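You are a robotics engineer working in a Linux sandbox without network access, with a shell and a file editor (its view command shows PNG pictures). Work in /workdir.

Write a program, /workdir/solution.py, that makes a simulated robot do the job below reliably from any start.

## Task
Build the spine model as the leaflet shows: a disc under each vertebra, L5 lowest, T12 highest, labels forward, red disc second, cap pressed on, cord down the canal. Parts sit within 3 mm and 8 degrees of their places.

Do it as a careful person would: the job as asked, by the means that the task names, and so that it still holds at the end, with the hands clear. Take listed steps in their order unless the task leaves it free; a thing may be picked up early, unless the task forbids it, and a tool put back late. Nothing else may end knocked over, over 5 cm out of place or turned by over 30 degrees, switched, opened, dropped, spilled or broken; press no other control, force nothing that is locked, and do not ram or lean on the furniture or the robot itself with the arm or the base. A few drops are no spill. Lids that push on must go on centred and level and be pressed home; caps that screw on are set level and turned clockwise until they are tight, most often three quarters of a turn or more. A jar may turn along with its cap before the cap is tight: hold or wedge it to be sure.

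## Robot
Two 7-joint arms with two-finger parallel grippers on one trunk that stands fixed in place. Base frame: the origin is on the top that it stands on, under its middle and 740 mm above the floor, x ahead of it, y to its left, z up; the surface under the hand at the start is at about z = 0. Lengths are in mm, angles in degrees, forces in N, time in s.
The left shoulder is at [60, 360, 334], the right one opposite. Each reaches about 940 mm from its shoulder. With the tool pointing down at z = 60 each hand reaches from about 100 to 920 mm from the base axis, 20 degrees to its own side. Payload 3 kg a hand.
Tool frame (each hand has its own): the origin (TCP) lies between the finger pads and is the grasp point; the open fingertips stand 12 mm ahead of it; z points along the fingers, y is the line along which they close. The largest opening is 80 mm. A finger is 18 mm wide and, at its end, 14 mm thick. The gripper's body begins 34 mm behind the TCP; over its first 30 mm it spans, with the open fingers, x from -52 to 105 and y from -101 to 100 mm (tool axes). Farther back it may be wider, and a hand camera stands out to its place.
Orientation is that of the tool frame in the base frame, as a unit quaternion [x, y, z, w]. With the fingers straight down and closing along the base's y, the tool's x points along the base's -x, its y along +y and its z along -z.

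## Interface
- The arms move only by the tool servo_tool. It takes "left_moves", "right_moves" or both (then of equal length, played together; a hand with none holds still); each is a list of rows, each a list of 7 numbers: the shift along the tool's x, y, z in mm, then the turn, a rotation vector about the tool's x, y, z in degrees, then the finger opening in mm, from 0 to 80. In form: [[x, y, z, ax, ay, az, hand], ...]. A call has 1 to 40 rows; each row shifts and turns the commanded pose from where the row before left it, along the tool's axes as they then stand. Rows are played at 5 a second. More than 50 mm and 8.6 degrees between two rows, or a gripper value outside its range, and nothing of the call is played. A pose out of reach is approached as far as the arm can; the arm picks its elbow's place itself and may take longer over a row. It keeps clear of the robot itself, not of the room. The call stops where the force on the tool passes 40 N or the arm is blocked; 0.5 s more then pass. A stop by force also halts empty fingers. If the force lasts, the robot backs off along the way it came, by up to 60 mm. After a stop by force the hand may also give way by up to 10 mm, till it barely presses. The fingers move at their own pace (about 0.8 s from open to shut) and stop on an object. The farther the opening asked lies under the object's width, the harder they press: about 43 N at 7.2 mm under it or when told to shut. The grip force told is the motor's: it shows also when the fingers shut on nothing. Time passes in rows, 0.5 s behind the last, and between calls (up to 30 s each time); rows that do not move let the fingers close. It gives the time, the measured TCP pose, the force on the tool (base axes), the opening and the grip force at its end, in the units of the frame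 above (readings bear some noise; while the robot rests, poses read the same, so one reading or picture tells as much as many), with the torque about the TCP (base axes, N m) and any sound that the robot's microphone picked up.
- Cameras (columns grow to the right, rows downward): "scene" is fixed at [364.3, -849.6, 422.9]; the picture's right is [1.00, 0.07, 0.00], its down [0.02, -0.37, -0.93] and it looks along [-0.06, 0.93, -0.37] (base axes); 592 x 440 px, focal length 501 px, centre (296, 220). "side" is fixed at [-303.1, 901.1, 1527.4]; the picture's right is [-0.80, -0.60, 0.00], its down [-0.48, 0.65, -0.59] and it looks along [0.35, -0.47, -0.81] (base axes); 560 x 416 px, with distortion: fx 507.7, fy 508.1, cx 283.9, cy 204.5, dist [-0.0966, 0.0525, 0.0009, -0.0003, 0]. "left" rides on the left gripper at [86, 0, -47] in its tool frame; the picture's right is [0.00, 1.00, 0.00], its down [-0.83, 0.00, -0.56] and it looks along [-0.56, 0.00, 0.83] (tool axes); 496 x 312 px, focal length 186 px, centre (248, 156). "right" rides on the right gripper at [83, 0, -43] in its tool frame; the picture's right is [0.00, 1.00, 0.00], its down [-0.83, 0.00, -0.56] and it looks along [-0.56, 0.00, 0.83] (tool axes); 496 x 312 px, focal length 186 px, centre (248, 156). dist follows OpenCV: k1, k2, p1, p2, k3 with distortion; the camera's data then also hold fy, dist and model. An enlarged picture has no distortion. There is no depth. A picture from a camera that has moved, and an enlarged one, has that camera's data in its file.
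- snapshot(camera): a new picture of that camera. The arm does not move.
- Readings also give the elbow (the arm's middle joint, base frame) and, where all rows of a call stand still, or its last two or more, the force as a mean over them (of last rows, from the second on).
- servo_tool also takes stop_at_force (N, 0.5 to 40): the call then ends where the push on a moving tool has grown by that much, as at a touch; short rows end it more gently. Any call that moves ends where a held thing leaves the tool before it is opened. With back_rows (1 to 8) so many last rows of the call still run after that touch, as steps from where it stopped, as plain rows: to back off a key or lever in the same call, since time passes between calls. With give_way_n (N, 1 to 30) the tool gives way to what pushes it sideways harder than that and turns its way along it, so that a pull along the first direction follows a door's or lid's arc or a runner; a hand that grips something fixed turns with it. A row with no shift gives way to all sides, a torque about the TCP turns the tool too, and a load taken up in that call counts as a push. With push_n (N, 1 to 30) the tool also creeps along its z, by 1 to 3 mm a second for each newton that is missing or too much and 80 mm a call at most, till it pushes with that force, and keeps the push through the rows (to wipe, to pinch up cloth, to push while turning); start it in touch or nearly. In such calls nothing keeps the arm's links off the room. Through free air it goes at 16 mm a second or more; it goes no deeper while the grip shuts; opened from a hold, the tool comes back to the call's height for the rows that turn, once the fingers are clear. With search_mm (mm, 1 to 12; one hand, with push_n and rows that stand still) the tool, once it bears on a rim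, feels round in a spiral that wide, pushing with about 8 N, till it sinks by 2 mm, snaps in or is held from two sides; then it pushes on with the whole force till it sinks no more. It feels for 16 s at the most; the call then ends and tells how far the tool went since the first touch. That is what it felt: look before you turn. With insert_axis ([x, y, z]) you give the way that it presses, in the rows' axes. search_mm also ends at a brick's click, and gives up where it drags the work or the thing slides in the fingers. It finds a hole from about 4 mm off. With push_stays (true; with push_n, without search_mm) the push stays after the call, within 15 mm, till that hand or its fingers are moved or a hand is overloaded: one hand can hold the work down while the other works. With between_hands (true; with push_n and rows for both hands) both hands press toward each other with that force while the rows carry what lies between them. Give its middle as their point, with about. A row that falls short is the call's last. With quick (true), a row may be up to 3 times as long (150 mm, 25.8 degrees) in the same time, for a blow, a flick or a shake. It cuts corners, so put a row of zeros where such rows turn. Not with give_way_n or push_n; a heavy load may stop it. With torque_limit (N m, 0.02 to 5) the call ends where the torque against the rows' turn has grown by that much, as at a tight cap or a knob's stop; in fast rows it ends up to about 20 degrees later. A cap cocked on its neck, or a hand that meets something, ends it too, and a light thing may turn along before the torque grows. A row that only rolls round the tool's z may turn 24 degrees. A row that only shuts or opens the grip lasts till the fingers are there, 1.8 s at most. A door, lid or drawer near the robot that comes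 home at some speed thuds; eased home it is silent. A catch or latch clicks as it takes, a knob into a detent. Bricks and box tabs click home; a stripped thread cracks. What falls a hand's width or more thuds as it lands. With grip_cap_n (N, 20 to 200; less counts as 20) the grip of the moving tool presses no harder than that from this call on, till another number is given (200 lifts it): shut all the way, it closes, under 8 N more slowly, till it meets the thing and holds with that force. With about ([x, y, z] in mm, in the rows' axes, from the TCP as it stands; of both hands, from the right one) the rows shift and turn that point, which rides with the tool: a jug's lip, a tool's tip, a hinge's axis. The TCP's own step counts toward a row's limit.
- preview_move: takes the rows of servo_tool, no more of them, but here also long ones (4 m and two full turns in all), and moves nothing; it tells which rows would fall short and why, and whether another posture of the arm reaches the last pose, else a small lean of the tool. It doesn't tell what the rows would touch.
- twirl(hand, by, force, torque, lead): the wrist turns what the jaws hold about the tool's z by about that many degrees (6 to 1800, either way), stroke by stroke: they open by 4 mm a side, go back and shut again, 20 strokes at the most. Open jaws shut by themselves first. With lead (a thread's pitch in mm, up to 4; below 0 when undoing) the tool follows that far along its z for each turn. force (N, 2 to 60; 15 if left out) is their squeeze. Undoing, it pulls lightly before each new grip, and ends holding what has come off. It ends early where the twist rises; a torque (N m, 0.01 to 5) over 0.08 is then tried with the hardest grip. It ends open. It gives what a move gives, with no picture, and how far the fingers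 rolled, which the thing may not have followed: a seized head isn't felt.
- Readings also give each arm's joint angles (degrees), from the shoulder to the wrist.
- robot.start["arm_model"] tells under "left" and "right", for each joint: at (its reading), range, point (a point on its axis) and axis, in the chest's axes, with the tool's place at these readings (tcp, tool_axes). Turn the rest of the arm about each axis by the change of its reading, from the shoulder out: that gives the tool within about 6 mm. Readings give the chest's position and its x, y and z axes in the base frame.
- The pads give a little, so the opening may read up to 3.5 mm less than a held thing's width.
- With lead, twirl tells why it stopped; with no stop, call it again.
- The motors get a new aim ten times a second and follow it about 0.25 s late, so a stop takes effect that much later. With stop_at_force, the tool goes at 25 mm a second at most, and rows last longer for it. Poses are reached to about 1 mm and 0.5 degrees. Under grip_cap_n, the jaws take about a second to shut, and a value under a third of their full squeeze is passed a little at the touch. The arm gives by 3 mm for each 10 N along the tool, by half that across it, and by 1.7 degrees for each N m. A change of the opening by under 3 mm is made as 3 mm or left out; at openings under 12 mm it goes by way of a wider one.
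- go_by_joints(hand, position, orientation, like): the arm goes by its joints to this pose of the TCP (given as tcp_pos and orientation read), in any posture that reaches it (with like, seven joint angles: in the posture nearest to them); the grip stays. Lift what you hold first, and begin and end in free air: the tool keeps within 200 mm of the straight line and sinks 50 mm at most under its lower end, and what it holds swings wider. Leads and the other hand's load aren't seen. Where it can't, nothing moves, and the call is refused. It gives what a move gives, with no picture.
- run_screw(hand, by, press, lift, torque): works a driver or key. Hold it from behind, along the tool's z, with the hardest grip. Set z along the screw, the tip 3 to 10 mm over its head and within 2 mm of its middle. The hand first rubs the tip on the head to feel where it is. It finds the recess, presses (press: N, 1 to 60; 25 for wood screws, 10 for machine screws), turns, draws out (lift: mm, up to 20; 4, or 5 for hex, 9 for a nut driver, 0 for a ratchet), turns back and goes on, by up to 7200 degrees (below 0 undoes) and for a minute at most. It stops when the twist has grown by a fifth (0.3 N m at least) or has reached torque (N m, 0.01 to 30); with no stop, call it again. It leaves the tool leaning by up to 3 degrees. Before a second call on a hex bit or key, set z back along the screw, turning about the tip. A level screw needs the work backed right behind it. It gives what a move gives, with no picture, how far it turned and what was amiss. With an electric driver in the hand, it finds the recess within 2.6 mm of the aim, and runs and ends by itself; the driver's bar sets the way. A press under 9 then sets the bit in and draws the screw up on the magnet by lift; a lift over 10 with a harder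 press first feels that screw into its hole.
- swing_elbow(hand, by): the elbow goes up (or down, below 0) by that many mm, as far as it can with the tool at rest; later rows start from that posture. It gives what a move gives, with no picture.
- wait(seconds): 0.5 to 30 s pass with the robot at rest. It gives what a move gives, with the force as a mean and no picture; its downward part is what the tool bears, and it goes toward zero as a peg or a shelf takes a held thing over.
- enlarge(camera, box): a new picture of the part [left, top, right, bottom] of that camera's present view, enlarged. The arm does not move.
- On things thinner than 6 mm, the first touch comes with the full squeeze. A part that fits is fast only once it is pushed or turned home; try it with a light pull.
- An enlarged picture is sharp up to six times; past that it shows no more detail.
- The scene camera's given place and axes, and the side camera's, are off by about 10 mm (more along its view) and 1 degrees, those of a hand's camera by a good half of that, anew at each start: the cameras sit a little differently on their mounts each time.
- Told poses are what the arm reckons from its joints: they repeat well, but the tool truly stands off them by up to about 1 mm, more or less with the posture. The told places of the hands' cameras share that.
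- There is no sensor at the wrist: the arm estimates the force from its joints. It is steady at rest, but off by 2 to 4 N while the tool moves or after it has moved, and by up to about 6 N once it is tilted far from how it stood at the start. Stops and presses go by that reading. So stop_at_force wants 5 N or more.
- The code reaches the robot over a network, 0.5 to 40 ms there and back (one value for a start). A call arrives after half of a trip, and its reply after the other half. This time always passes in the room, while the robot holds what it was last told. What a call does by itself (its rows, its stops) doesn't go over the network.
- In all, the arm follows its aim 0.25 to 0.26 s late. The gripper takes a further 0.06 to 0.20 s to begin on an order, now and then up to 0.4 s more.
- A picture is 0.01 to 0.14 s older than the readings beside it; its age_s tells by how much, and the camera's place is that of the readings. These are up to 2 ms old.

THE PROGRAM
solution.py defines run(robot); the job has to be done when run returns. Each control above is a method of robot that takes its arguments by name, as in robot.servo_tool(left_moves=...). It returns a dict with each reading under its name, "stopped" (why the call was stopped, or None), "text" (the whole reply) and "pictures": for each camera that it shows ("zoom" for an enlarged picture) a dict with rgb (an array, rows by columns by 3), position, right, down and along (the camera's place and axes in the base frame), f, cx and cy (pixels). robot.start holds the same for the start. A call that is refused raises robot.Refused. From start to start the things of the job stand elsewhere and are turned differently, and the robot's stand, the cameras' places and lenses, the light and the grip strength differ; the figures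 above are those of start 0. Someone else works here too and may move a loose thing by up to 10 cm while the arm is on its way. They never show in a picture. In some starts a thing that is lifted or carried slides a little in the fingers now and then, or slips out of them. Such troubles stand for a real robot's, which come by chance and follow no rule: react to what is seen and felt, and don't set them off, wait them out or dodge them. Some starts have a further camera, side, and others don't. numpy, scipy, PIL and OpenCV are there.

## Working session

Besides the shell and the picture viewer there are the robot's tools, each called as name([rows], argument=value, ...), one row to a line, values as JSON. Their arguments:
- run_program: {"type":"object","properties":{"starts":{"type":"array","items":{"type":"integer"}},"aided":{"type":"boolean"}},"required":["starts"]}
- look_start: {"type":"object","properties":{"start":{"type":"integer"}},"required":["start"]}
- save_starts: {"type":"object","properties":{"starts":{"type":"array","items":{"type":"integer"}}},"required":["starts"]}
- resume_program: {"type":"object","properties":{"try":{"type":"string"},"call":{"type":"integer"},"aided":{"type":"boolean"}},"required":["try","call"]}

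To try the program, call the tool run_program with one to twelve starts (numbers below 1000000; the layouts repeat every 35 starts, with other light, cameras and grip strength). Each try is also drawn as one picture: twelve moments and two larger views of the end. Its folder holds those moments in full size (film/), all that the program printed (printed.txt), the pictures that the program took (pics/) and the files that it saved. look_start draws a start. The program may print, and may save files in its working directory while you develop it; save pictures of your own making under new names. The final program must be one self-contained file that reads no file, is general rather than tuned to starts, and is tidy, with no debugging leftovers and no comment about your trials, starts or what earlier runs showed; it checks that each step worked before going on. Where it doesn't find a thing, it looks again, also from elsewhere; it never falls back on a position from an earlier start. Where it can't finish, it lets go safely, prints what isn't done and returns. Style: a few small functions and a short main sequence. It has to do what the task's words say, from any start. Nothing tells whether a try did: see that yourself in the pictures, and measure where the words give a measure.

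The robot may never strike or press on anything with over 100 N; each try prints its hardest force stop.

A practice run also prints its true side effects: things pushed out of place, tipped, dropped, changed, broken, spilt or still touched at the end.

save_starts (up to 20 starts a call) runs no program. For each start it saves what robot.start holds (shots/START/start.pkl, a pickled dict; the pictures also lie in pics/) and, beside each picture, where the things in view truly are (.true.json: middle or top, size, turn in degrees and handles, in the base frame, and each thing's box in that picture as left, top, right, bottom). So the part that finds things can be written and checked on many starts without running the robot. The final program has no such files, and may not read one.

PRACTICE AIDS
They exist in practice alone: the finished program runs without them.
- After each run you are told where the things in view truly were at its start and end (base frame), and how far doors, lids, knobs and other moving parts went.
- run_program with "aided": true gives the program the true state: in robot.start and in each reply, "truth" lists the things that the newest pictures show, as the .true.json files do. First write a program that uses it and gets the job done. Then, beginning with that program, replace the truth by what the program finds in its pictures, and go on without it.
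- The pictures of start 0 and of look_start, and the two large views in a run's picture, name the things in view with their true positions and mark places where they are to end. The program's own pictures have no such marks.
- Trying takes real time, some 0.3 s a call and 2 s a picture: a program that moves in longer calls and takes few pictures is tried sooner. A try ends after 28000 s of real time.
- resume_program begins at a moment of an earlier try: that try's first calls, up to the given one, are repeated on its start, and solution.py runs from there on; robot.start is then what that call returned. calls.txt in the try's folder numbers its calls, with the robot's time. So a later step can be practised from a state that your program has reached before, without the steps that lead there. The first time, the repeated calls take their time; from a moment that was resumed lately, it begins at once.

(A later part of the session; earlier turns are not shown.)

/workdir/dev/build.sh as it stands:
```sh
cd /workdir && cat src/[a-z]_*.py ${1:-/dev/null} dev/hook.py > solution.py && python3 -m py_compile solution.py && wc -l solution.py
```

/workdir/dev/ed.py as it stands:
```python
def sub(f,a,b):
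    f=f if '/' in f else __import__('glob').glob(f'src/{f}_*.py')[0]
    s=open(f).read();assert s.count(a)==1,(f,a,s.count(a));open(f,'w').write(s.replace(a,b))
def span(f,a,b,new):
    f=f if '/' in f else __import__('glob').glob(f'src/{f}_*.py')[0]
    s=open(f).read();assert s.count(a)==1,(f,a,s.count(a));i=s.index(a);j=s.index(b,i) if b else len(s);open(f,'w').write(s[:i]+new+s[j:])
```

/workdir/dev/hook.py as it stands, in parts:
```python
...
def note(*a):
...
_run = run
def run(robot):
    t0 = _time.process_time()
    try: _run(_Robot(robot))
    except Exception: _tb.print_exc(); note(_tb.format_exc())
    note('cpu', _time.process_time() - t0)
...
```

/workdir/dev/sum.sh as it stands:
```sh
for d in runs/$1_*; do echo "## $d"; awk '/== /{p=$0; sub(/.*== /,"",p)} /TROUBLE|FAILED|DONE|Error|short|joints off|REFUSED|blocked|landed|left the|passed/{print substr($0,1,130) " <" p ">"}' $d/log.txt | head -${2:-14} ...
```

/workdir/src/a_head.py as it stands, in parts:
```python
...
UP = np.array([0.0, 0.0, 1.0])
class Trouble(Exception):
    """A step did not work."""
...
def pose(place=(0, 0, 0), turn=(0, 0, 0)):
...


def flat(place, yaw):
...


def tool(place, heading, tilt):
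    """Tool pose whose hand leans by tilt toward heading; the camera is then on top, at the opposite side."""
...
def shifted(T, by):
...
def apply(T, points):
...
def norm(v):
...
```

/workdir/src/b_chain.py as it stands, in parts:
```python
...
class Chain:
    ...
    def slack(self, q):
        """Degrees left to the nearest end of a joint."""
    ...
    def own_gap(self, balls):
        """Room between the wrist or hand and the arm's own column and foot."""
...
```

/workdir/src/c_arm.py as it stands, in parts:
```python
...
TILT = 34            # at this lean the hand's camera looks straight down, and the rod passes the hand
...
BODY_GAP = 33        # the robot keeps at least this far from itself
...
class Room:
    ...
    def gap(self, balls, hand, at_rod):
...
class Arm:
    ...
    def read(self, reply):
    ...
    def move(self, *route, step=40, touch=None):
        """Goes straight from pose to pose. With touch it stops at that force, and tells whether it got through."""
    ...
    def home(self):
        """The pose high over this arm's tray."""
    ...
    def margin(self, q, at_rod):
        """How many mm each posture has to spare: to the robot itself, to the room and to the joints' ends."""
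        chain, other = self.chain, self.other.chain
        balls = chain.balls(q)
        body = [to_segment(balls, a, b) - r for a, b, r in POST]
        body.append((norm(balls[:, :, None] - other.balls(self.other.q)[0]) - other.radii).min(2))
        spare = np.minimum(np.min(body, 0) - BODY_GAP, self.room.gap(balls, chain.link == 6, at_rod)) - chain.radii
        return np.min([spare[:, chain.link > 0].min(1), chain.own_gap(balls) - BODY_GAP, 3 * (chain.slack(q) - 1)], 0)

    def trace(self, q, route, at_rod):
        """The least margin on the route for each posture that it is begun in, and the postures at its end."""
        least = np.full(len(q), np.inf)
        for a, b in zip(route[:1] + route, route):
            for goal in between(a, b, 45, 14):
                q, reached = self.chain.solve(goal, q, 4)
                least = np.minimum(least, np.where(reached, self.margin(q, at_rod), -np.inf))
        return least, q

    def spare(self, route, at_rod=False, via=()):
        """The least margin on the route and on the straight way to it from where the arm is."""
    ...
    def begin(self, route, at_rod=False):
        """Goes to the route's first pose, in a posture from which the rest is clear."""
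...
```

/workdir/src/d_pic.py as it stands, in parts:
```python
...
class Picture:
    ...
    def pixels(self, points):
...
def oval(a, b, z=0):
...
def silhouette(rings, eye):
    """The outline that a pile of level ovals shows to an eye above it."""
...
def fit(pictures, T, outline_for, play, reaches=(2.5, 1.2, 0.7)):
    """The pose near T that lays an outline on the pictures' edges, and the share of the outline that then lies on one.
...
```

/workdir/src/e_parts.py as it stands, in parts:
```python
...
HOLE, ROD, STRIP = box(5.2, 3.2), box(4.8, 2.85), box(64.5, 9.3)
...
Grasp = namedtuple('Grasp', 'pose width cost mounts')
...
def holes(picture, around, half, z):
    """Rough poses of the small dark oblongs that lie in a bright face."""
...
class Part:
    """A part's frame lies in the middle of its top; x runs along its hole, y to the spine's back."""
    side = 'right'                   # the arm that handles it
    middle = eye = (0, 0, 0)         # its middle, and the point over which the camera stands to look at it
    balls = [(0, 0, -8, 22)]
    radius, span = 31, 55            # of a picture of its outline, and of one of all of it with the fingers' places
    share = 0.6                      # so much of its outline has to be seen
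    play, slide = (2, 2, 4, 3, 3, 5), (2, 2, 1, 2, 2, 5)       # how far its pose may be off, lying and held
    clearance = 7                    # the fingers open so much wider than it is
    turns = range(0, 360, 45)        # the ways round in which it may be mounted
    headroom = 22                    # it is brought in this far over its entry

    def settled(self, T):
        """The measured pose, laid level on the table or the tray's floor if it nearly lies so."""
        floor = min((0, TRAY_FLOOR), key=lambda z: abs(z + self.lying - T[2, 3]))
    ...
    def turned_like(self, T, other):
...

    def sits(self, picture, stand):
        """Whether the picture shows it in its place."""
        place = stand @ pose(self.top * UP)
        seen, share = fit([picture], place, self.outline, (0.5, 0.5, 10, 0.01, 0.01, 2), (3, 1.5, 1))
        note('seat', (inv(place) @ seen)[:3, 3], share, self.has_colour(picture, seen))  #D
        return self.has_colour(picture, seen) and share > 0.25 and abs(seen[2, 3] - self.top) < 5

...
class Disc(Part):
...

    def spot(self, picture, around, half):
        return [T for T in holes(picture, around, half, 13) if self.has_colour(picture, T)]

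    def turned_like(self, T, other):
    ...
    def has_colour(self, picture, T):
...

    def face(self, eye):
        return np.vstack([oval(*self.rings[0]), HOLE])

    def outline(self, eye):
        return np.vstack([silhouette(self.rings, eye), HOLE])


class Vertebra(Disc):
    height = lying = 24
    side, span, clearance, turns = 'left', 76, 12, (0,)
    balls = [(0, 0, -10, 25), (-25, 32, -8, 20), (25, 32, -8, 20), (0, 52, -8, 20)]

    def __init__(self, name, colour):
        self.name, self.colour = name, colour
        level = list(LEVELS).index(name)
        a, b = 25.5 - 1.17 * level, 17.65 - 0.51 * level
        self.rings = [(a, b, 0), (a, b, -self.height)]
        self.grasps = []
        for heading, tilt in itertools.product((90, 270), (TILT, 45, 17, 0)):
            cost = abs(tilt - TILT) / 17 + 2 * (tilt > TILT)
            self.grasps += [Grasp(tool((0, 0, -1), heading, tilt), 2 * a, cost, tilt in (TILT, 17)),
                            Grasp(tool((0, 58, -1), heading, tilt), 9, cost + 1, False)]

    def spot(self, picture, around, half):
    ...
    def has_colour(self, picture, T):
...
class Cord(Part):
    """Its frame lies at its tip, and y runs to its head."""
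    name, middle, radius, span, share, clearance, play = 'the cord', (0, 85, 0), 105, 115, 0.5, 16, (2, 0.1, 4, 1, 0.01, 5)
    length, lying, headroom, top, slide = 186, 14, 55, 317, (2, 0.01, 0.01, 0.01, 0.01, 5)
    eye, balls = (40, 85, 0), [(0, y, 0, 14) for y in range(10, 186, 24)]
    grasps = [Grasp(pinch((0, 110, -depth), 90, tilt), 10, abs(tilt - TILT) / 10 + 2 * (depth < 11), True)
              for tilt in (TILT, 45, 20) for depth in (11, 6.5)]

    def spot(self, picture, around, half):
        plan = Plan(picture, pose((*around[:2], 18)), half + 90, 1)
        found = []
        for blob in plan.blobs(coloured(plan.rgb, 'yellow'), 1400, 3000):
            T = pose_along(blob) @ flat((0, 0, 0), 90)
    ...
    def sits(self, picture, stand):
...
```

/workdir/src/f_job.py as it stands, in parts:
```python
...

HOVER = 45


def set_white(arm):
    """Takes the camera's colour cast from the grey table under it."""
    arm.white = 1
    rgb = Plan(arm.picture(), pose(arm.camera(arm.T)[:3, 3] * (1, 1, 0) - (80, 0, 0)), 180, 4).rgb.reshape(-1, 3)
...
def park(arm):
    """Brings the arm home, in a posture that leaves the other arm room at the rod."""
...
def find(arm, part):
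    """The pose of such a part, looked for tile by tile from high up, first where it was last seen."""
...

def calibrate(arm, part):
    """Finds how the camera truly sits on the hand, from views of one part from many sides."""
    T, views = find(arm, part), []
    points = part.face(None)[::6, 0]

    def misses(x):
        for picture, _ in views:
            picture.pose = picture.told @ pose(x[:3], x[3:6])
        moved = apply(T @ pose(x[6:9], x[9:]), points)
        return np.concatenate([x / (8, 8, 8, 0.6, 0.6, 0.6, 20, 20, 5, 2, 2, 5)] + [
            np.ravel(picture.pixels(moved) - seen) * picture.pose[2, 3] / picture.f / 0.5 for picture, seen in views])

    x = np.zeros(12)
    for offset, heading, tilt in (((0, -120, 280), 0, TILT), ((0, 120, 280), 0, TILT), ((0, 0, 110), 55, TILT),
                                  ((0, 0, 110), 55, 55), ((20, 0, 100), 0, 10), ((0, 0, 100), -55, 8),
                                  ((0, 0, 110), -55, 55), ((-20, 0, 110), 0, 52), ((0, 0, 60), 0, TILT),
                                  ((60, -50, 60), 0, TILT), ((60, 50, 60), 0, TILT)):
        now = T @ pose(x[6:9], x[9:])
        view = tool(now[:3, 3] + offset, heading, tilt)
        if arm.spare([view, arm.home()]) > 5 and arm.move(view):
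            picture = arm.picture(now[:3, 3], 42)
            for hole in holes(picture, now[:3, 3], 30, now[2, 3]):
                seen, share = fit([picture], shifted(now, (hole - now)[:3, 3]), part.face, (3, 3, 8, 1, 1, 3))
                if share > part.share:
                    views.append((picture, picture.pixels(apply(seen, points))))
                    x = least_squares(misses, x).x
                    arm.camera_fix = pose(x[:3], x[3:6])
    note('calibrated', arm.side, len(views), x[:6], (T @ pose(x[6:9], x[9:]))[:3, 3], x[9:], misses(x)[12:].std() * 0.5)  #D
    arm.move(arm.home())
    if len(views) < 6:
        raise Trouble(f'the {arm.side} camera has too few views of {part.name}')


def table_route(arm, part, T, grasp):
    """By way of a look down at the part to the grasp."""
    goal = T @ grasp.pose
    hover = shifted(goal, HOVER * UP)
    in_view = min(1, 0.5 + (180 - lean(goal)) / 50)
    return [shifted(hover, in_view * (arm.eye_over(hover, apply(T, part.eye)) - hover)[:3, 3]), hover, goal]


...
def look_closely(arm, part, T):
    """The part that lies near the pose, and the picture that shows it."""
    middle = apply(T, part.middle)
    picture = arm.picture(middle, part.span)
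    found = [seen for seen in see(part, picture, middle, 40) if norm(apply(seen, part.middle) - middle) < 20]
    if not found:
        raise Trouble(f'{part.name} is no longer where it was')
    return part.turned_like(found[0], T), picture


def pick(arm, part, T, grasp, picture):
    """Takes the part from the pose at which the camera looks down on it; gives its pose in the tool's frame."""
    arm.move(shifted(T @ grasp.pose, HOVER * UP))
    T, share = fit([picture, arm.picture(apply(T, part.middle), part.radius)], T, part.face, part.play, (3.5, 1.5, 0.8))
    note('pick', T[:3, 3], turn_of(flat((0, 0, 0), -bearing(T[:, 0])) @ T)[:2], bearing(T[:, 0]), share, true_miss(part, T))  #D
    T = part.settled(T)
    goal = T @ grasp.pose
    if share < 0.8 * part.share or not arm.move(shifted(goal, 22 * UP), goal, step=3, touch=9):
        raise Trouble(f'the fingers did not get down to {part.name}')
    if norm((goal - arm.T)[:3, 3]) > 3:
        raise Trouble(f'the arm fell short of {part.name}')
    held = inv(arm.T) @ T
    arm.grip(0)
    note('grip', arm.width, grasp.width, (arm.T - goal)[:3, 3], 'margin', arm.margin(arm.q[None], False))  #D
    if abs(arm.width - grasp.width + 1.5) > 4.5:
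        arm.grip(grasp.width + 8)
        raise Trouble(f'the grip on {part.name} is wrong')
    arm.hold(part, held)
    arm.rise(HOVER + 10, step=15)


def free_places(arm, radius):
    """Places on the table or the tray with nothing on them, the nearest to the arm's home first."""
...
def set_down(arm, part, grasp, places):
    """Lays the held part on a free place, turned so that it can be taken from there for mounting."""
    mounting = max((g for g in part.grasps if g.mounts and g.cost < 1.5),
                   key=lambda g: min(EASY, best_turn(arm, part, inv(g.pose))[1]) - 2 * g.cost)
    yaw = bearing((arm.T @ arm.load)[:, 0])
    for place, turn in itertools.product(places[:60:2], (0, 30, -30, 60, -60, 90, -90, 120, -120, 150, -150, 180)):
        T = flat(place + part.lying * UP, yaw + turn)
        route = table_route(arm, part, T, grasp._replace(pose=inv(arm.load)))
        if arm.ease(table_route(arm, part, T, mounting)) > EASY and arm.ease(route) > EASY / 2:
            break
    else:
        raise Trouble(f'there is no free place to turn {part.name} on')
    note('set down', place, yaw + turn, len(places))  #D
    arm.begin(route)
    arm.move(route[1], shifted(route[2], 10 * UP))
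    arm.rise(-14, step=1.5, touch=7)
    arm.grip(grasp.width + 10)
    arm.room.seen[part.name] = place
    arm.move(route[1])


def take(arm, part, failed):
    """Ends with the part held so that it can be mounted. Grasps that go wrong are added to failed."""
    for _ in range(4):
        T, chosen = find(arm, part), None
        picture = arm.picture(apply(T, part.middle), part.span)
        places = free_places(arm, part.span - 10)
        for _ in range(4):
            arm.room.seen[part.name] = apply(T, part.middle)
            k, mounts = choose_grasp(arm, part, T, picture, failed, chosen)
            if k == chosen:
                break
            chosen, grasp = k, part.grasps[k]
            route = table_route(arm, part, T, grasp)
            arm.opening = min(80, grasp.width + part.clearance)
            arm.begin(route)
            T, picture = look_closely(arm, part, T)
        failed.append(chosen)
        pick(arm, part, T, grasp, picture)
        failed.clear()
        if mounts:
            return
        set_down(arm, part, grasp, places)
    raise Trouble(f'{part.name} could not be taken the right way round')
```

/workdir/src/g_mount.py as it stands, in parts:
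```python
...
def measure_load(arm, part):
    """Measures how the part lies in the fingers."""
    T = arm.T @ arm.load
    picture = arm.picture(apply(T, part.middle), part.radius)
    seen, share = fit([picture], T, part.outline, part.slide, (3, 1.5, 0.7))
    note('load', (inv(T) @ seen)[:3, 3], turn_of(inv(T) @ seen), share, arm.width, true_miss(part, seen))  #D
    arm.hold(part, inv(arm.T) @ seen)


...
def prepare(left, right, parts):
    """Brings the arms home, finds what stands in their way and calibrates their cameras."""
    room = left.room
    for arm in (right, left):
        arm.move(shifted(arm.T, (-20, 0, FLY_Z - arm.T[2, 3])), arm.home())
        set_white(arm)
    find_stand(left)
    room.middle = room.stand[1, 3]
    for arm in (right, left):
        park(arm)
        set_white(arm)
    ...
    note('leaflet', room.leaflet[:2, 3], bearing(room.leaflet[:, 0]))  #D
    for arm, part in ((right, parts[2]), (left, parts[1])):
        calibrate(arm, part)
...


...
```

View /workdir/pics/a.png

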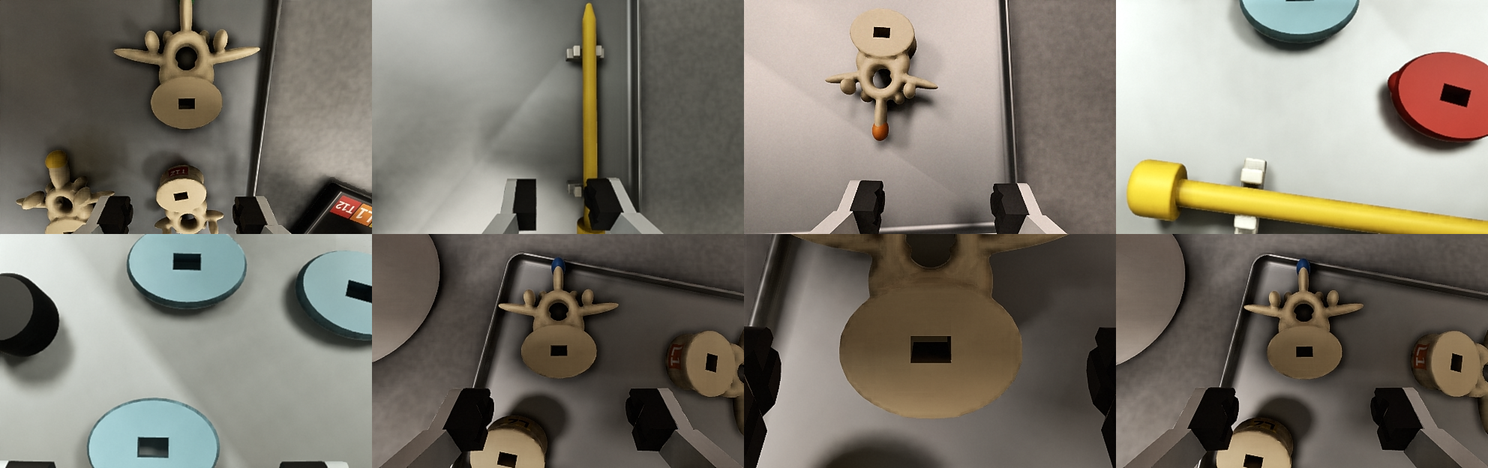

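```bash
cd /workdir && grep -h calibrated runs/01[89]*/log.txt | awk '{print $4,$5,$NF}' | tr '\n' ';'; python3 - <<'EOF'
exec(open('dev/ed.py').read())
span('c',"        spare = np.minimum(np.min(body","    def trace(",'''        own = np.minimum((np.min(body, 0) - chain.radii)[:, chain.link > 0].min(1), chain.own_gap(balls)) - BODY_GAP
        own = np.maximum(own, (own + 8) / 5)       # the robot guards itself, so a little less is worth a try
        room = (self.room.gap(balls, chain.link == 6, at_rod) - chain.radii)[:, chain.link > 0].min(1)
        return np.min([own, room, 3 * (chain.slack(q) - 1)], 0)

''')
sub('e',"    side, span, clearance, turns = 'left', 76, 12, (0,)\n","    side, middle, span, clearance, turns = 'left', (0, 22, 0), 64, 12, (0,)\n")
span('e',"        for heading, tilt in itertools.product((90, 270), (TILT, 45","\n    def spot(",'''        for heading, tilt in itertools.product((90, 270), (TILT, 43, 17, 0)):
            cost = abs(tilt - TILT) / 17 + 2 * (tilt > TILT)
            for skew in (0, -20, 20):
                width = 2 * norm(flat((0, 0, 0), skew)[:2, 0] * (a, b))
                self.grasps.append(Grasp(tool((0, 0, 5 if tilt > TILT else -1), heading + skew, tilt), width,
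                                         cost + abs(skew) / 5, tilt in (TILT, 17)))
            if tilt <= TILT:
                self.grasps.append(Grasp(tool((0, 58, -1), heading, tilt), 9, cost + 1, False))
''')
sub('e','''    def face(self, eye):
        return np.vstack([oval(*self.rings[0]), HOLE])
''','''    def sits(self, picture, stand):
        return self.has_colour(picture, stand @ pose(self.top * UP))

    def face(self, eye):
        return np.vstack([oval(*self.rings[0]), HOLE])
''')
sub('e','''    def outline(self, eye):
        return np.vstack([silhouette(self.rings, eye), self.face(eye)])
''','''    sits = Part.sits

    def outline(self, eye):
        return np.vstack([silhouette(self.rings, eye), self.face(eye)])
''')
sub('e',"    middle = eye = (0, 0, 0)         # its middle, and the point over which the camera stands to look at it\n    balls","    eye = (0, 0, 0)                  # the point over which the camera stands to look at it\n    balls")
sub('e',"    radius, span = 31, 55            # of a picture of its outline, and of one of all of it with the fingers' places\n","    core, radius = (0, 0, 0), 31     # what a picture of its outline takes in\n    middle, span = (0, 0, 0), 55     # what a picture of all of it and of the fingers' places takes in\n")
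sub('e',"    eye, balls = (40, 85, 0), ","    core, eye, balls = middle, (40, 85, 0), ")
sub('f',"arm.picture(apply(T, part.middle), part.radius)","arm.picture(apply(T, part.core), part.radius)")
sub('g',"arm.picture(apply(T, part.middle), part.radius)","arm.picture(apply(T, part.core), part.radius)")
sub('f',"            arm.opening = min(80, grasp.width + part.clearance)\n            arm.begin(route)","            arm.begin(route)")
sub('f',"    arm.move(shifted(T @ grasp.pose, HOVER * UP))\n","    arm.opening = grasp.width + part.clearance\n    arm.move(shifted(T @ grasp.pose, HOVER * UP), step=12)\n")
sub('f',"        T, chosen = find(arm, part), None\n","        arm.opening = 80\n        T, chosen = part.settled(find(arm, part)), None\n")
sub('f',"    return part.turned_like(found[0], T), picture","    return part.settled(part.turned_like(found[0], T)), picture")
sub('f',"free_places(arm, part.span - 10)","free_places(arm, part.span - 6)")
sub('f',"        T = flat(place + part.lying * UP, yaw + turn)\n","        T = flat(place + part.lying * UP, yaw + turn) @ pose(-np.array(part.middle))\n")
span('f','def calibrate(','def table_route(','''def calibrate(arm, part):
    """Finds how the camera truly sits on the hand from views of one part; tells whether the views agree."""
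    arm.camera_fix = np.eye(4)
    T, views = find(arm, part), []
    points = part.face(None)[::6, 0]

    def misses(x):
        for picture, _ in views:
            picture.pose = picture.told @ pose(x[:3], x[3:6])
        moved = apply(T @ pose(x[6:9], x[9:]), points)
        return np.concatenate([x / (8, 8, 8, 0.6, 0.6, 0.6, 20, 20, 5, 2, 2, 5)] + [
            np.ravel(picture.pixels(moved) - seen) * picture.pose[2, 3] / picture.f / 0.5 for picture, seen in views])

    x = np.zeros(12)
    for offset, heading, tilt in VIEWS:
        now = T @ pose(x[6:9], x[9:])
        view = tool(now[:3, 3] + offset, heading, tilt)
        if arm.spare([view, arm.home()]) > 5 and arm.move(view):
            picture = arm.picture(now[:3, 3], 42)
            for hole in holes(picture, now[:3, 3], 30, now[2, 3]):
                seen, share = fit([picture], shifted(now, (hole - now)[:3, 3]), part.face, (3, 3, 8, 1, 1, 3))
                if share > part.share:
                    views.append((picture, picture.pixels(apply(seen, points))))
                    x = least_squares(misses, x).x
                    arm.camera_fix = pose(x[:3], x[3:6])
    note('calibrated', arm.side, len(views), x[:6], (T @ pose(x[6:9], x[9:]))[:3, 3], x[9:], misses(x)[12:].std() * 0.5)  #D
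    park(arm)
    return len(views) >= 7 and misses(x)[12:].std() < 0.8


''')
sub('f',"HOVER = 45\n",'''HOVER = 45
# Where the tool stands, from a part, to calibrate its camera: offset, heading and tilt.
VIEWS = [((0, -120, 280), 0, TILT), ((0, 0, 110), 55, TILT), ((0, 0, 110), 55, 55), ((20, 0, 100), 0, 10),
         ((0, 0, 100), -55, 8), ((0, 0, 110), -55, 55), ((-20, 0, 110), 0, 52), ((0, 0, 60), 0, TILT),
         ((60, -50, 60), 0, TILT), ((60, 50, 60), 0, TILT), ((0, 120, 280), 0, TILT), ((50, -90, 280), 0, TILT)]
''')
span('g',"    for arm, part in ((right, parts[2])","\n\ndef run(",'''    for arm, samples in ((right, (2, 0, 2)), (left, (1, 5, 9))):
        if not any(calibrate(arm, parts[k]) for k in samples):
            raise Trouble(f'the {arm.side} camera could not be calibrated')
''')
open('dev/hook.py','a').write('''_rec = open('rec.pkl', 'wb'); _picture = Arm.picture
def _pic(s, around=None, radius=0):
    import pickle, sys
    p = _picture(s, around, radius); f = sys._getframe(1); part = f.f_locals.get('part')
    pickle.dump(dict(n=_state['n'], side=s.side, white=s.white, fix=s.camera_fix, around=around, tool=s.T, load=s.load, q=s.q, oq=s.other.q,
                     by=f.f_code.co_name, part=part and part.name, top=getattr(part, 'top', 0), T=f.f_locals.get('T'), room=vars(s.room), truth=_state['truth']), _rec); _rec.flush()
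    return p
Arm.picture = _pic
''')
EOF
sh dev/build.sh
```

```text
right 10 0.17;left 10 0.18;right 10 0.15;left 10 0.16;right 10 0.15;left 7 0.14;right 10 0.13;left 7 0.12;right 10 0.16;left 10 0.16;right 10 0.12;left 11 0.22;right 10 0.24;left 10 0.23;right 10 0.11;left 11 0.11;right 10 0.09;left 10 0.13;right 9 5.44;left 8 0.24;right 10 0.32;left 10 0.14;right 10 0.12;left 10 0.2;1233 solution.py
```

run_program(starts=[13,31,32,7,8,9,10,11], aided=true)

```text
start 13: the program ran to its end; ended at 224 s after 204 calls; force stops 0; side effects: none; picture: runs/020_start13/film.png
truly, at the start (base frame, mm): sacrum stand middle [189.0, -34.0, 161.0], turned 162.0 degrees; spinal disc middle [250.0, -367.0, 9.0], turned -81.0 degrees; purple-tipped vertebra middle [363.0, 252.0, 20.0], turned -85.0 degrees; bulging disc middle [318.0, -301.0, 9.0], turned -96.0 degrees; blue-tipped vertebra middle [235.0, 363.0, 20.0], turned 12.0 degrees; spinal disc middle [250.0, -235.0, 9.0], turned -86.0 degrees; green-tipped vertebra middle [363.0, 150.0, 20.0], turned -90.0 degrees; spinal disc middle [318.0, -367.0, 9.0], turned -81.0 degrees; yellow-tipped vertebra middle [224.0, 245.0, 20.0], turned -179.0 degrees; spinal disc middle [250.0, -301.0, 9.0], turned -96.0 degrees; orange-tipped vertebra middle [364.0, 348.0, 20.0], turned -94.0 degrees; spinal disc middle [318.0, -235.0, 9.0], turned -86.0 degrees; red-tipped vertebra middle [256.0, 150.0, 20.0], turned -90.0 degrees; spinal cord rod middle [398.0, -323.0, 18.0], turned -180.0 degrees; end cap middle [267.0, -486.0, 12.0], turned 108.0 degrees; health booklet middle [684.0, -1.0, 388.0], turned -90.0 degrees
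truly, at the end (base frame, mm): sacrum stand middle [189.0, -34.0, 161.0], turned 162.0 degrees; spinal disc middle [250.0, -367.0, 9.0], turned -81.0 degrees; purple-tipped vertebra middle [185.0, -49.0, 126.0], turned 162.0 degrees; bulging disc middle [193.0, -24.0, 139.0], turned -18.0 degrees; blue-tipped vertebra middle [235.0, 363.0, 20.0], turned 12.0 degrees; spinal disc middle [249.0, -235.0, 9.0], turned -86.0 degrees; green-tipped vertebra middle [363.0, 150.0, 20.0], turned -90.0 degrees; spinal disc middle [193.0, -24.0, 105.0], turned -17.0 degrees; yellow-tipped vertebra middle [224.0, 245.0, 20.0], turned -179.0 degrees; spinal disc middle [250.0, -301.0, 9.0], turned -96.0 degrees; orange-tipped vertebra middle [364.0, 348.0, 20.0], turned -94.0 degrees; spinal disc middle [317.0, -235.0, 9.0], turned -86.0 degrees; red-tipped vertebra middle [256.0, 150.0, 20.0], turned -90.0 degrees; spinal cord rod middle [398.0, -323.0, 18.0], turned -180.0 degrees; end cap middle [267.0, -486.0, 12.0], turned 108.0 degrees; vertebra tray middle [305.0, 250.0, 7.0], turned -90.0 degrees
Stopped: the left arm did not get where it was sent. Not mounted: L4, a blue disc, L3, a blue disc, L2, a blue disc, L1, a blue disc, T12, the cap, the cord

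start 31: the program ran to its end; ended at 935 s after 806 calls; force stops 0; side effects: none; picture: runs/020_start31/film.png
truly, at the start (base frame, mm): sacrum stand middle [165.0, -19.0, 161.0], turned 32.0 degrees; spinal disc middle [193.0, -318.0, 9.0], turned -83.0 degrees; purple-tipped vertebra middle [308.0, 278.0, 20.0], turned -86.0 degrees; bulging disc middle [264.0, -255.0, 9.0], turned -98.0 degrees; blue-tipped vertebra middle [203.0, 377.0, 20.0], turned -95.0 degrees; spinal disc middle [198.0, -186.0, 9.0], turned -88.0 degrees; green-tipped vertebra middle [307.0, 176.0, 20.0], turned -91.0 degrees; spinal disc middle [261.0, -321.0, 9.0], turned -83.0 degrees; yellow-tipped vertebra middle [201.0, 281.0, 20.0], turned -86.0 degrees; spinal disc middle [196.0, -252.0, 9.0], turned -98.0 degrees; orange-tipped vertebra middle [312.0, 374.0, 20.0], turned -95.0 degrees; spinal disc middle [266.0, -189.0, 9.0], turned -88.0 degrees; red-tipped vertebra middle [199.0, 175.0, 20.0], turned 86.0 degrees; spinal cord rod middle [343.0, -280.0, 18.0], turned 178.0 degrees; end cap middle [223.0, -377.0, 16.0], turned -92.0 degrees; health booklet middle [634.0, 49.0, 388.0], turned -90.0 degrees
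truly, at the end (base frame, mm): sacrum stand middle [165.0, -19.0, 161.0], turned 32.0 degrees; spinal disc middle [171.0, -27.0, 173.0], turned 32.0 degrees; purple-tipped vertebra middle [158.0, -6.0, 125.0], turned 31.0 degrees; bulging disc middle [170.0, -28.0, 139.0], turned -147.0 degrees; blue-tipped vertebra middle [156.0, -6.0, 159.0], turned 33.0 degrees; spinal disc middle [170.0, -28.0, 240.0], turned -148.0 degrees; green-tipped vertebra middle [157.0, -6.0, 193.0], turned 32.0 degrees; spinal disc middle [171.0, -28.0, 105.0], turned -148.0 degrees; yellow-tipped vertebra middle [158.0, -4.0, 227.0], turned 29.0 degrees; spinal disc middle [171.0, -28.0, 274.0], turned -148.0 degrees; orange-tipped vertebra middle [157.0, -5.0, 261.0], turned 32.0 degrees; spinal disc middle [171.0, -27.0, 207.0], turned 31.0 degrees; red-tipped vertebra middle [156.0, -5.0, 294.0], turned 32.0 degrees; spinal cord rod middle [156.0, -4.0, 224.0], turned -51.0 degrees; end cap middle [171.0, -27.0, 317.0], turned -105.0 degrees; health booklet middle [634.0, 224.0, 388.0], turned -90.0 degrees
The spine model is built.

start 32: the program ran to its end; ended at 728 s after 781 calls; force stops 1, the hardest at 40 N; side effects: none; picture: runs/020_start32/film.png
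truly, at the start (base frame, mm): sacrum stand middle [290.0, 53.0, 161.0], turned 111.0 degrees; spinal disc middle [186.0, -394.0, 5.0], turned -166.0 degrees; purple-tipped vertebra middle [355.0, 352.0, 20.0], turned -82.0 degrees; bulging disc middle [301.0, -206.0, 9.0], turned -96.0 degrees; blue-tipped vertebra middle [241.0, 441.0, 20.0], turned -91.0 degrees; spinal disc middle [233.0, -140.0, 9.0], turned -86.0 degrees; green-tipped vertebra middle [361.0, 250.0, 20.0], turned -87.0 degrees; spinal disc middle [301.0, -272.0, 9.0], turned -81.0 degrees; yellow-tipped vertebra middle [248.0, 346.0, 20.0], turned -82.0 degrees; spinal disc middle [233.0, -206.0, 9.0], turned -96.0 degrees; orange-tipped vertebra middle [358.0, 478.0, 20.0], turned -106.0 degrees; spinal disc middle [301.0, -140.0, 9.0], turned -86.0 degrees; red-tipped vertebra middle [228.0, 236.0, 20.0], turned 70.0 degrees; spinal cord rod middle [381.0, -228.0, 18.0], turned 180.0 degrees; end cap middle [224.0, -329.0, 16.0], turned 145.0 degrees; health booklet middle [684.0, -76.0, 388.0], turned -90.0 degrees
truly, at the end (base frame, mm): sacrum stand middle [291.0, 53.0, 161.0], turned 111.0 degrees; spinal disc middle [186.0, -394.0, 5.0], turned -166.0 degrees; purple-tipped vertebra middle [277.0, 47.0, 125.0], turned 111.0 degrees; bulging disc middle [301.0, 56.0, 139.0], turned -69.0 degrees; blue-tipped vertebra middle [277.0, 46.0, 159.0], turned 113.0 degrees; spinal disc middle [301.0, 56.0, 207.0], turned -70.0 degrees; green-tipped vertebra middle [276.0, 47.0, 193.0], turned 111.0 degrees; spinal disc middle [301.0, 56.0, 105.0], turned -69.0 degrees; yellow-tipped vertebra middle [276.0, 46.0, 227.0], turned 113.0 degrees; spinal disc middle [300.0, 56.0, 173.0],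 turned -67.0 degrees; orange-tipped vertebra middle [126.0, -165.0, 15.0], turned -17.0 degrees; spinal disc middle [301.0, 56.0, 240.0], turned -67.0 degrees; red-tipped vertebra middle [230.0, 238.0, 20.0], turned 67.0 degrees; spinal cord rod middle [381.0, -228.0, 18.0], turned 180.0 degrees; end cap middle [224.0, -329.0, 16.0], turned 145.0 degrees; health booklet middle [684.0, 274.0, 388.0], turned -90.0 degrees
Stopped: L1 could not be mounted. Not mounted: L1, a blue disc, T12, the cap, the cord

start 7: the program ran to its end; ended at 725 s after 645 calls; force stops 0; side effects: none; picture: runs/020_start7/film.png
truly, at the start (base frame, mm): sacrum stand middle [185.0, 54.0, 161.0], turned -84.0 degrees; spinal disc middle [244.0, -264.0, 9.0], turned -79.0 degrees; purple-tipped vertebra middle [356.0, 374.0, 20.0], turned -81.0 degrees; bulging disc middle [309.0, -196.0, 9.0], turned -94.0 degrees; blue-tipped vertebra middle [235.0, 473.0, 20.0], turned 97.0 degrees; spinal disc middle [239.0, -133.0, 9.0], turned -84.0 degrees; green-tipped vertebra middle [363.0, 272.0, 20.0], turned -86.0 degrees; spinal disc middle [312.0, -262.0, 9.0], turned -79.0 degrees; yellow-tipped vertebra middle [249.0, 367.0, 20.0], turned -81.0 degrees; spinal disc middle [241.0, -198.0, 9.0], turned -94.0 degrees; orange-tipped vertebra middle [351.0, 470.0, 20.0], turned -90.0 degrees; spinal disc middle [307.0, -130.0, 9.0], turned -84.0 degrees; red-tipped vertebra middle [256.0, 265.0, 20.0], turned -86.0 degrees; spinal cord rod middle [390.0, -215.0, 18.0], turned -178.0 degrees; end cap middle [257.0, -384.0, 12.0], turned -152.0 degrees; health booklet middle [684.0, 274.0, 388.0], turned -90.0 degrees
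truly, at the end (base frame, mm): sacrum stand middle [185.0, 54.0, 161.0], turned -84.0 degrees; spinal disc middle [175.0, 53.0, 173.0], turned -85.0 degrees; purple-tipped vertebra middle [201.0, 55.0, 125.0], turned -84.0 degrees; bulging disc middle [175.0, 52.0, 139.0], turned 95.0 degrees; blue-tipped vertebra middle [201.0, 56.0, 159.0], turned -83.0 degrees; spinal disc middle [175.0, 53.0, 240.0], turned -86.0 degrees; green-tipped vertebra middle [201.0, 54.0, 193.0], turned -87.0 degrees; spinal disc middle [175.0, 52.0, 105.0], turned 93.0 degrees; yellow-tipped vertebra middle [201.0, 56.0, 227.0], turned -84.0 degrees; spinal disc middle [175.0, 52.0, 207.0], turned -85.0 degrees; orange-tipped vertebra middle [202.0, 55.0, 261.0], turned -85.0 degrees; spinal disc middle [175.0, 53.0, 274.0], turned -84.0 degrees; red-tipped vertebra middle [202.0, 55.0, 294.0], turned -86.0 degrees; spinal cord rod middle [203.0, 55.0, 224.0], turned 168.0 degrees; end cap middle [175.0, 53.0, 317.0], turned -148.0 degrees; health booklet middle [684.0, 274.0, 388.0], turned -90.0 degrees
The spine model is built.

start 8: the program ran to its end; ended at 922 s after 804 calls; force stops 0; side effects: none; picture: runs/020_start8/film.png
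truly, at the start (base frame, mm): sacrum stand middle [218.0, 19.0, 161.0], turned 4.0 degrees; spinal disc middle [258.0, -342.0, 9.0], turned -167.0 degrees; purple-tipped vertebra middle [356.0, 347.0, 20.0], turned -87.0 degrees; bulging disc middle [301.0, -206.0, 9.0], turned -96.0 degrees; blue-tipped vertebra middle [251.0, 446.0, 20.0], turned -96.0 degrees; spinal disc middle [233.0, -140.0, 9.0], turned -86.0 degrees; green-tipped vertebra middle [353.0, 244.0, 20.0], turned -92.0 degrees; spinal disc middle [301.0, -272.0, 9.0], turned -81.0 degrees; yellow-tipped vertebra middle [248.0, 350.0, 20.0], turned -87.0 degrees; spinal disc middle [233.0, -206.0, 9.0], turned -96.0 degrees; orange-tipped vertebra middle [359.0, 442.0, 20.0], turned -96.0 degrees; spinal disc middle [301.0, -140.0, 9.0], turned -86.0 degrees; red-tipped vertebra middle [246.0, 247.0, 20.0], turned -92.0 degrees; spinal cord rod middle [381.0, -228.0, 18.0], turned 180.0 degrees; end cap middle [202.0, -353.0, 16.0], turned -10.0 degrees; health booklet middle [684.0, -76.0, 388.0], turned -90.0 degrees
truly, at the end (base frame, mm): sacrum stand middle [217.0, 18.0, 161.0], turned 4.0 degrees; spinal disc middle [219.0, 9.0, 274.0], turned -176.0 degrees; purple-tipped vertebra middle [217.0, 34.0, 125.0], turned 3.0 degrees; bulging disc middle [219.0, 8.0, 139.0], turned -176.0 degrees; blue-tipped vertebra middle [217.0, 34.0, 159.0], turned 4.0 degrees; spinal disc middle [218.0, 8.0, 207.0], turned 4.0 degrees; green-tipped vertebra middle [216.0, 34.0, 193.0], turned 4.0 degrees; spinal disc middle [218.0, 9.0, 105.0], turned 3.0 degrees; yellow-tipped vertebra middle [216.0, 35.0, 227.0], turned 4.0 degrees; spinal disc middle [218.0, 9.0, 173.0], turned -177.0 degrees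; orange-tipped vertebra middle [216.0, 35.0, 261.0], turned 4.0 degrees; spinal disc middle [218.0, 8.0, 240.0], turned 4.0 degrees; red-tipped vertebra middle [217.0, 35.0, 294.0], turned 4.0 degrees; spinal cord rod middle [217.0, 36.0, 224.0], turned -101.0 degrees; end cap middle [218.0, 8.0, 317.0], turned -5.0 degrees; health booklet middle [684.0, 274.0, 388.0], turned -90.0 degrees
The spine model is built.

start 9: the program ran to its end; ended at 796 s after 710 calls; force stops 0; side effects: none; picture: runs/020_start9/film.png
truly, at the start (base frame, mm): sacrum stand middle [201.0, 63.0, 161.0], turned 115.0 degrees; spinal disc middle [241.0, -260.0, 9.0], turned -88.0 degrees; purple-tipped vertebra middle [363.0, 352.0, 20.0], turned -85.0 degrees; bulging disc middle [316.0, -202.0, 9.0], turned -103.0 degrees; blue-tipped vertebra middle [255.0, 448.0, 20.0], turned -94.0 degrees; spinal disc middle [256.0, -129.0, 9.0], turned -93.0 degrees; green-tipped vertebra middle [363.0, 250.0, 20.0], turned -90.0 degrees; spinal disc middle [308.0, -268.0, 9.0], turned -88.0 degrees; yellow-tipped vertebra middle [255.0, 352.0, 20.0], turned -85.0 degrees; spinal disc middle [248.0, -194.0, 9.0], turned -103.0 degrees; orange-tipped vertebra middle [364.0, 448.0, 20.0], turned -94.0 degrees; spinal disc middle [324.0, -137.0, 9.0], turned -93.0 degrees; red-tipped vertebra middle [256.0, 250.0, 20.0], turned -90.0 degrees; spinal cord rod middle [393.0, -233.0, 18.0], turned 173.0 degrees; end cap middle [271.0, -334.0, 16.0], turned -43.0 degrees; health booklet middle [684.0, 274.0, 388.0], turned -90.0 degrees
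truly, at the end (base frame, mm): sacrum stand middle [202.0, 63.0, 161.0], turned 115.0 degrees; spinal disc middle [211.0, 67.0, 173.0], turned -67.0 degrees; purple-tipped vertebra middle [188.0, 57.0, 125.0], turned 115.0 degrees; bulging disc middle [211.0, 67.0, 139.0], turned -65.0 degrees; blue-tipped vertebra middle [188.0, 56.0, 159.0], turned 115.0 degrees; spinal disc middle [212.0, 67.0, 274.0], turned -66.0 degrees; green-tipped vertebra middle [188.0, 55.0, 193.0], turned 115.0 degrees; spinal disc middle [211.0, 67.0, 105.0], turned 116.0 degrees; yellow-tipped vertebra middle [187.0, 56.0, 227.0], turned 114.0 degrees; spinal disc middle [211.0, 67.0, 207.0], turned -64.0 degrees; orange-tipped vertebra middle [187.0, 56.0, 261.0], turned 114.0 degrees; spinal disc middle [211.0, 67.0, 240.0], turned -66.0 degrees; red-tipped vertebra middle [187.0, 55.0, 294.0], turned 115.0 degrees; spinal cord rod middle [187.0, 54.0, 224.0], turned -126.0 degrees; end cap middle [211.0, 67.0, 317.0], turned -27.0 degrees; health booklet middle [684.0, 274.0, 388.0], turned -90.0 degrees
The spine model is built.

start 10: the program ran to its end; ended at 642 s after 528 calls; force stops 0; side effects: none; picture: runs/020_start10/film.png
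truly, at the start (base frame, mm): sacrum stand middle [199.0, 24.0, 161.0], turned 121.0 degrees; spinal disc middle [233.0, -272.0, 9.0], turned -81.0 degrees; purple-tipped vertebra middle [356.0, 365.0, 20.0], turned -88.0 degrees; bulging disc middle [301.0, -206.0, 9.0], turned -96.0 degrees; blue-tipped vertebra middle [254.0, 467.0, 20.0], turned -97.0 degrees; spinal disc middle [233.0, -140.0, 9.0], turned -86.0 degrees; green-tipped vertebra middle [344.0, 237.0, 20.0], turned -91.0 degrees; spinal disc middle [301.0, -272.0, 9.0], turned -81.0 degrees; yellow-tipped vertebra middle [249.0, 371.0, 20.0], turned -88.0 degrees; spinal disc middle [233.0, -206.0, 9.0], turned -96.0 degrees; orange-tipped vertebra middle [363.0, 460.0, 20.0], turned -97.0 degrees; spinal disc middle [301.0, -140.0, 9.0], turned -86.0 degrees; red-tipped vertebra middle [244.0, 269.0, 20.0], turned -93.0 degrees; spinal cord rod middle [381.0, -228.0, 18.0], turned 180.0 degrees; end cap middle [248.0, -393.0, 12.0], turned -172.0 degrees; health booklet middle [684.0, -76.0, 388.0], turned -90.0 degrees
truly, at the end (base frame, mm): sacrum stand middle [199.0, 24.0, 161.0], turned 121.0 degrees; spinal disc middle [207.0, 29.0, 173.0], turned -59.0 degrees; purple-tipped vertebra middle [186.0, 16.0, 125.0], turned 121.0 degrees; bulging disc middle [208.0, 30.0, 139.0], turned -58.0 degrees; blue-tipped vertebra middle [186.0, 16.0, 159.0], turned 121.0 degrees; spinal disc middle [233.0, -140.0, 9.0], turned -86.0 degrees; green-tipped vertebra middle [344.0, 237.0, 20.0], turned -91.0 degrees; spinal disc middle [208.0, 29.0, 105.0], turned -59.0 degrees; yellow-tipped vertebra middle [249.0, 371.0, 20.0], turned -88.0 degrees; spinal disc middle [233.0, -206.0, 9.0],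 turned -96.0 degrees; orange-tipped vertebra middle [363.0, 460.0, 20.0], turned -97.0 degrees; spinal disc middle [301.0, -140.0, 9.0], turned -86.0 degrees; red-tipped vertebra middle [244.0, 269.0, 20.0], turned -93.0 degrees; spinal cord rod middle [381.0, -228.0, 18.0], turned 180.0 degrees; end cap middle [248.0, -393.0, 12.0], turned -172.0 degrees; health booklet middle [684.0, 274.0, 388.0], turned -90.0 degrees
Stopped: L3 could not be mounted. Not mounted: L3, a blue disc, L2, a blue disc, L1, a blue disc, T12, the cap, the cord

start 11: the program ran to its end; ended at 920 s after 846 calls; force stops 0; side effects: none; picture: runs/020_start11/film.png
truly, at the start (base frame, mm): sacrum stand middle [328.0, 52.0, 161.0], turned 71.0 degrees; spinal disc middle [236.0, -324.0, 9.0], turned 78.0 degrees; purple-tipped vertebra middle [349.0, 353.0, 20.0], turned -81.0 degrees; bulging disc middle [301.0, -206.0, 9.0], turned -96.0 degrees; blue-tipped vertebra middle [235.0, 442.0, 20.0], turned -90.0 degrees; spinal disc middle [233.0, -140.0, 9.0], turned -86.0 degrees; green-tipped vertebra middle [356.0, 251.0, 20.0], turned -86.0 degrees; spinal disc middle [301.0, -272.0, 9.0], turned -81.0 degrees; yellow-tipped vertebra middle [242.0, 346.0, 20.0], turned -81.0 degrees; spinal disc middle [233.0, -206.0, 9.0], turned -96.0 degrees; orange-tipped vertebra middle [348.0, 473.0, 20.0], turned -104.0 degrees; spinal disc middle [301.0, -140.0, 9.0], turned -86.0 degrees; red-tipped vertebra middle [249.0, 244.0, 20.0], turned -86.0 degrees; spinal cord rod middle [381.0, -228.0, 18.0], turned 180.0 degrees; end cap middle [221.0, -396.0, 12.0], turned -81.0 degrees; health booklet middle [684.0, -76.0, 388.0], turned -90.0 degrees
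truly, at the end (base frame, mm): sacrum stand middle [328.0, 51.0, 161.0], turned 72.0 degrees; spinal disc middle [338.0, 48.0, 173.0], turned 73.0 degrees; purple-tipped vertebra middle [314.0, 58.0, 125.0], turned 68.0 degrees; bulging disc middle [337.0, 49.0, 139.0], turned -108.0 degrees; blue-tipped vertebra middle [313.0, 57.0, 159.0], turned 72.0 degrees; spinal disc middle [338.0, 48.0, 240.0], turned -107.0 degrees; green-tipped vertebra middle [313.0, 56.0, 193.0], turned 71.0 degrees; spinal disc middle [338.0, 48.0, 105.0], turned -113.0 degrees; yellow-tipped vertebra middle [313.0, 57.0, 227.0], turned 71.0 degrees; spinal disc middle [338.0, 49.0, 274.0], turned -109.0 degrees; orange-tipped vertebra middle [312.0, 56.0, 261.0], turned 74.0 degrees; spinal disc middle [338.0, 49.0, 207.0], turned -109.0 degrees; red-tipped vertebra middle [312.0, 57.0, 294.0], turned 71.0 degrees; spinal cord rod middle [313.0, 57.0, 224.0], turned -85.0 degrees; end cap middle [337.0, 48.0, 317.0], turned -101.0 degrees; health booklet middle [684.0, 274.0, 388.0], turned -90.0 degrees
The spine model is built.
```

```bash
cd /workdir; sed -i 's/|landed//' dev/sum.sh; sh dev/sum.sh 020 9
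```

```text
## runs/020_start10
[360 433s] TROUBLE L3 is no longer where it was <L3>
[391 471s] TROUBLE L3 is no longer where it was <L3>
[421 508s] TROUBLE L3 is no longer where it was <L3>
[451 546s] TROUBLE L3 is no longer where it was <L3>
[481 583s] TROUBLE L3 is no longer where it was <L3>
[512 620s] TROUBLE L3 is no longer where it was <L3>
[528 642s] FAILED L3 could not be mounted <L3>
## runs/020_start11
[344 355s]   ! servo_tool stopped in row 6 (right hand): the held thing left the tool; the commanded pose is now the measured one <a blue disc>
[344 355s] TROUBLE a blue disc slipped out of the fingers <a blue disc>
[590 637s] TROUBLE the fingers did not get down to L1 <L1>
[803 864s] joints off [-40.  -2.  57. 141.  39.  59.  23.] [-26.  -1.  43. 140.  38.  59.  24.] [79.23] [ 444.14 -155.94  205.16] <the cord>
[811 874s] joints off [   2.   50.  110.   83.  -83.  117. -145.] [  -3.   39.  102.   84.  -70.  106. -147.] [51.9] [395.35 147.1 <the cord>
[812 877s] joints off [  -4.   56.  113.   76.  -48.   97. -144.] [ -12.   32.   94.   79.  -17.   85. -160.] [48.53] [363.43 173. <the cord>
[846 920s] DONE <the cord>
## runs/020_start13
[201 222s] joints off [  74.   29.  -54.  149. -153.  -30.  117.] [  81.   34.  -63.  151. -141.  -32.  103.] [-1.2] [267.31 294.5 <L4>
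[203 223s] TROUBLE L4 is no longer where it was <L4>
[204 224s] short [  5.79   1.08 -20.6 ] [0.1  0.46 0.17] [  82.   27.  -62.  150. -155.  -33.  119.] [266.5 294.8  95.6] <L4>
[204 224s] FAILED the left arm did not get where it was sent <L4>
## runs/020_start31
[275 308s] TROUBLE the fingers did not get down to a blue disc <a blue disc>
[399 468s] joints off [  1.   1.  26. 128.  57.  75. -48.] [ 18.   1.  10. 128.  57.  75. -48.] [37.67] [419.    -2.05 306.1 ] <a blue disc>
[779 902s] joints off [ 135.    3.  -72.   95.   -4.  118. -188.] [ 120.    2.  -56.   95.   -5.  118. -186.] [65.1] [262.36  23.0 <the cord>
[806 935s] DONE <the cord>
## runs/020_start32
[194 208s] joints off [ 39.  -1. -56. 123.   4. 106. -12.] [ 24.  -1. -41. 123.   4. 106. -13.] [34.08] [403.   449.71 314.23] <L4>
[195 209s] joints off [ 52.   1. -71. 122.  12. 107. -12.] [ 22.   1. -42. 122.  11. 107. -12.] [37.] [409.64 437.01 315.46] <L4>
[397 452s] joints off [118.  -3. -76. 110. -49.  76. -18.] [104.  -2. -63. 110. -48.  76. -18.] [21.95] [567.03  91.81 440.14] <L2>
[465 526s]   ! servo_tool stopped in row 1 (left hand): the force on the tool passed its limit at 40 N (the readings are from afte <L1>
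[481 557s] TROUBLE L1 did not go in <L1>
[504 600s] TROUBLE L1 did not go in <L1>
[529 646s]   ! servo_tool stopped in row 2 (left hand): the held thing left the tool; the commanded pose is now the measured one t <L1>
[529 646s] TROUBLE L1 slipped out of the fingers <L1>
[618 676s] TROUBLE L1 is not to be seen <L1>
## runs/020_start7
[397 447s] joints off [-39.   1.  81. 123.  57.  60.  -4.] [-26.   1.  68. 123.  57.  60.  -4.] [112.65] [396.51  99.73 348.6 ] <a blue disc>
[623 698s] joints off [  42.   -2.    9.  103.   41.  118. -129.] [  56.   -2.   -5.  103.   41.  118. -129.] [47.86] [206.3   56. <the cord>
[645 725s] DONE <the cord>
## runs/020_start8
[346 391s] joints off [  3.   1.  34. 113.  18.  95.  10.] [ 15.   1.  22. 113.  18.  95.  10.] [85.06] [382.6  -34.55 355.5 ] <a blue disc>
[347 393s] joints off [ 13.  -2.  45.  99.  10. 113.   2.] [ 26.  -2.  32.  99.  10. 113.   2.] [95.27] [257.9   33.34 462.83] <a blue disc>
[348 395s] joints off [ 12.   0.  58.  97.  -4. 115.  -8.] [ 32.   0.  38.  97.  -4. 114.  -8.] [69.46] [228.66  47.15 460.56] <a blue disc>
[350 398s] joints off [ 23.   1.  55. 102. -15. 110. -18.] [ 11.   2.  67. 102. -16. 110. -18.] [63.88] [210.2   59.45 429.3 ] <a blue disc>
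[351 399s] joints off [ 35.  -1.  39. 109. -11. 104. -19.] [  9.  -1.  64. 109. -11. 104. -20.] [24.49] [220.18  46.6  389.4 ] <a blue disc>
[512 575s] TROUBLE the fingers did not get down to a blue disc <a blue disc>
[532 603s] TROUBLE the fingers did not get down to a blue disc <a blue disc>
[557 635s] TROUBLE the fingers did not get down to a blue disc <a blue disc>
[804 922s] DONE <the cord>
## runs/020_start9
[245 257s]   ! go_by_joints stopped (left hand): the held thing left the tool; the commanded pose is now the measured one <L4>
[245 257s] TROUBLE L4 slipped out of the fingers <L4>
[576 648s] joints off [-18.   1.  -1. 126. -20. 126.  17.] [-40.   1.  21. 126. -20. 126.  17.] [70.18] [299.03 519.8  349.44] <T12>
[710 796s] DONE <the cord>
```

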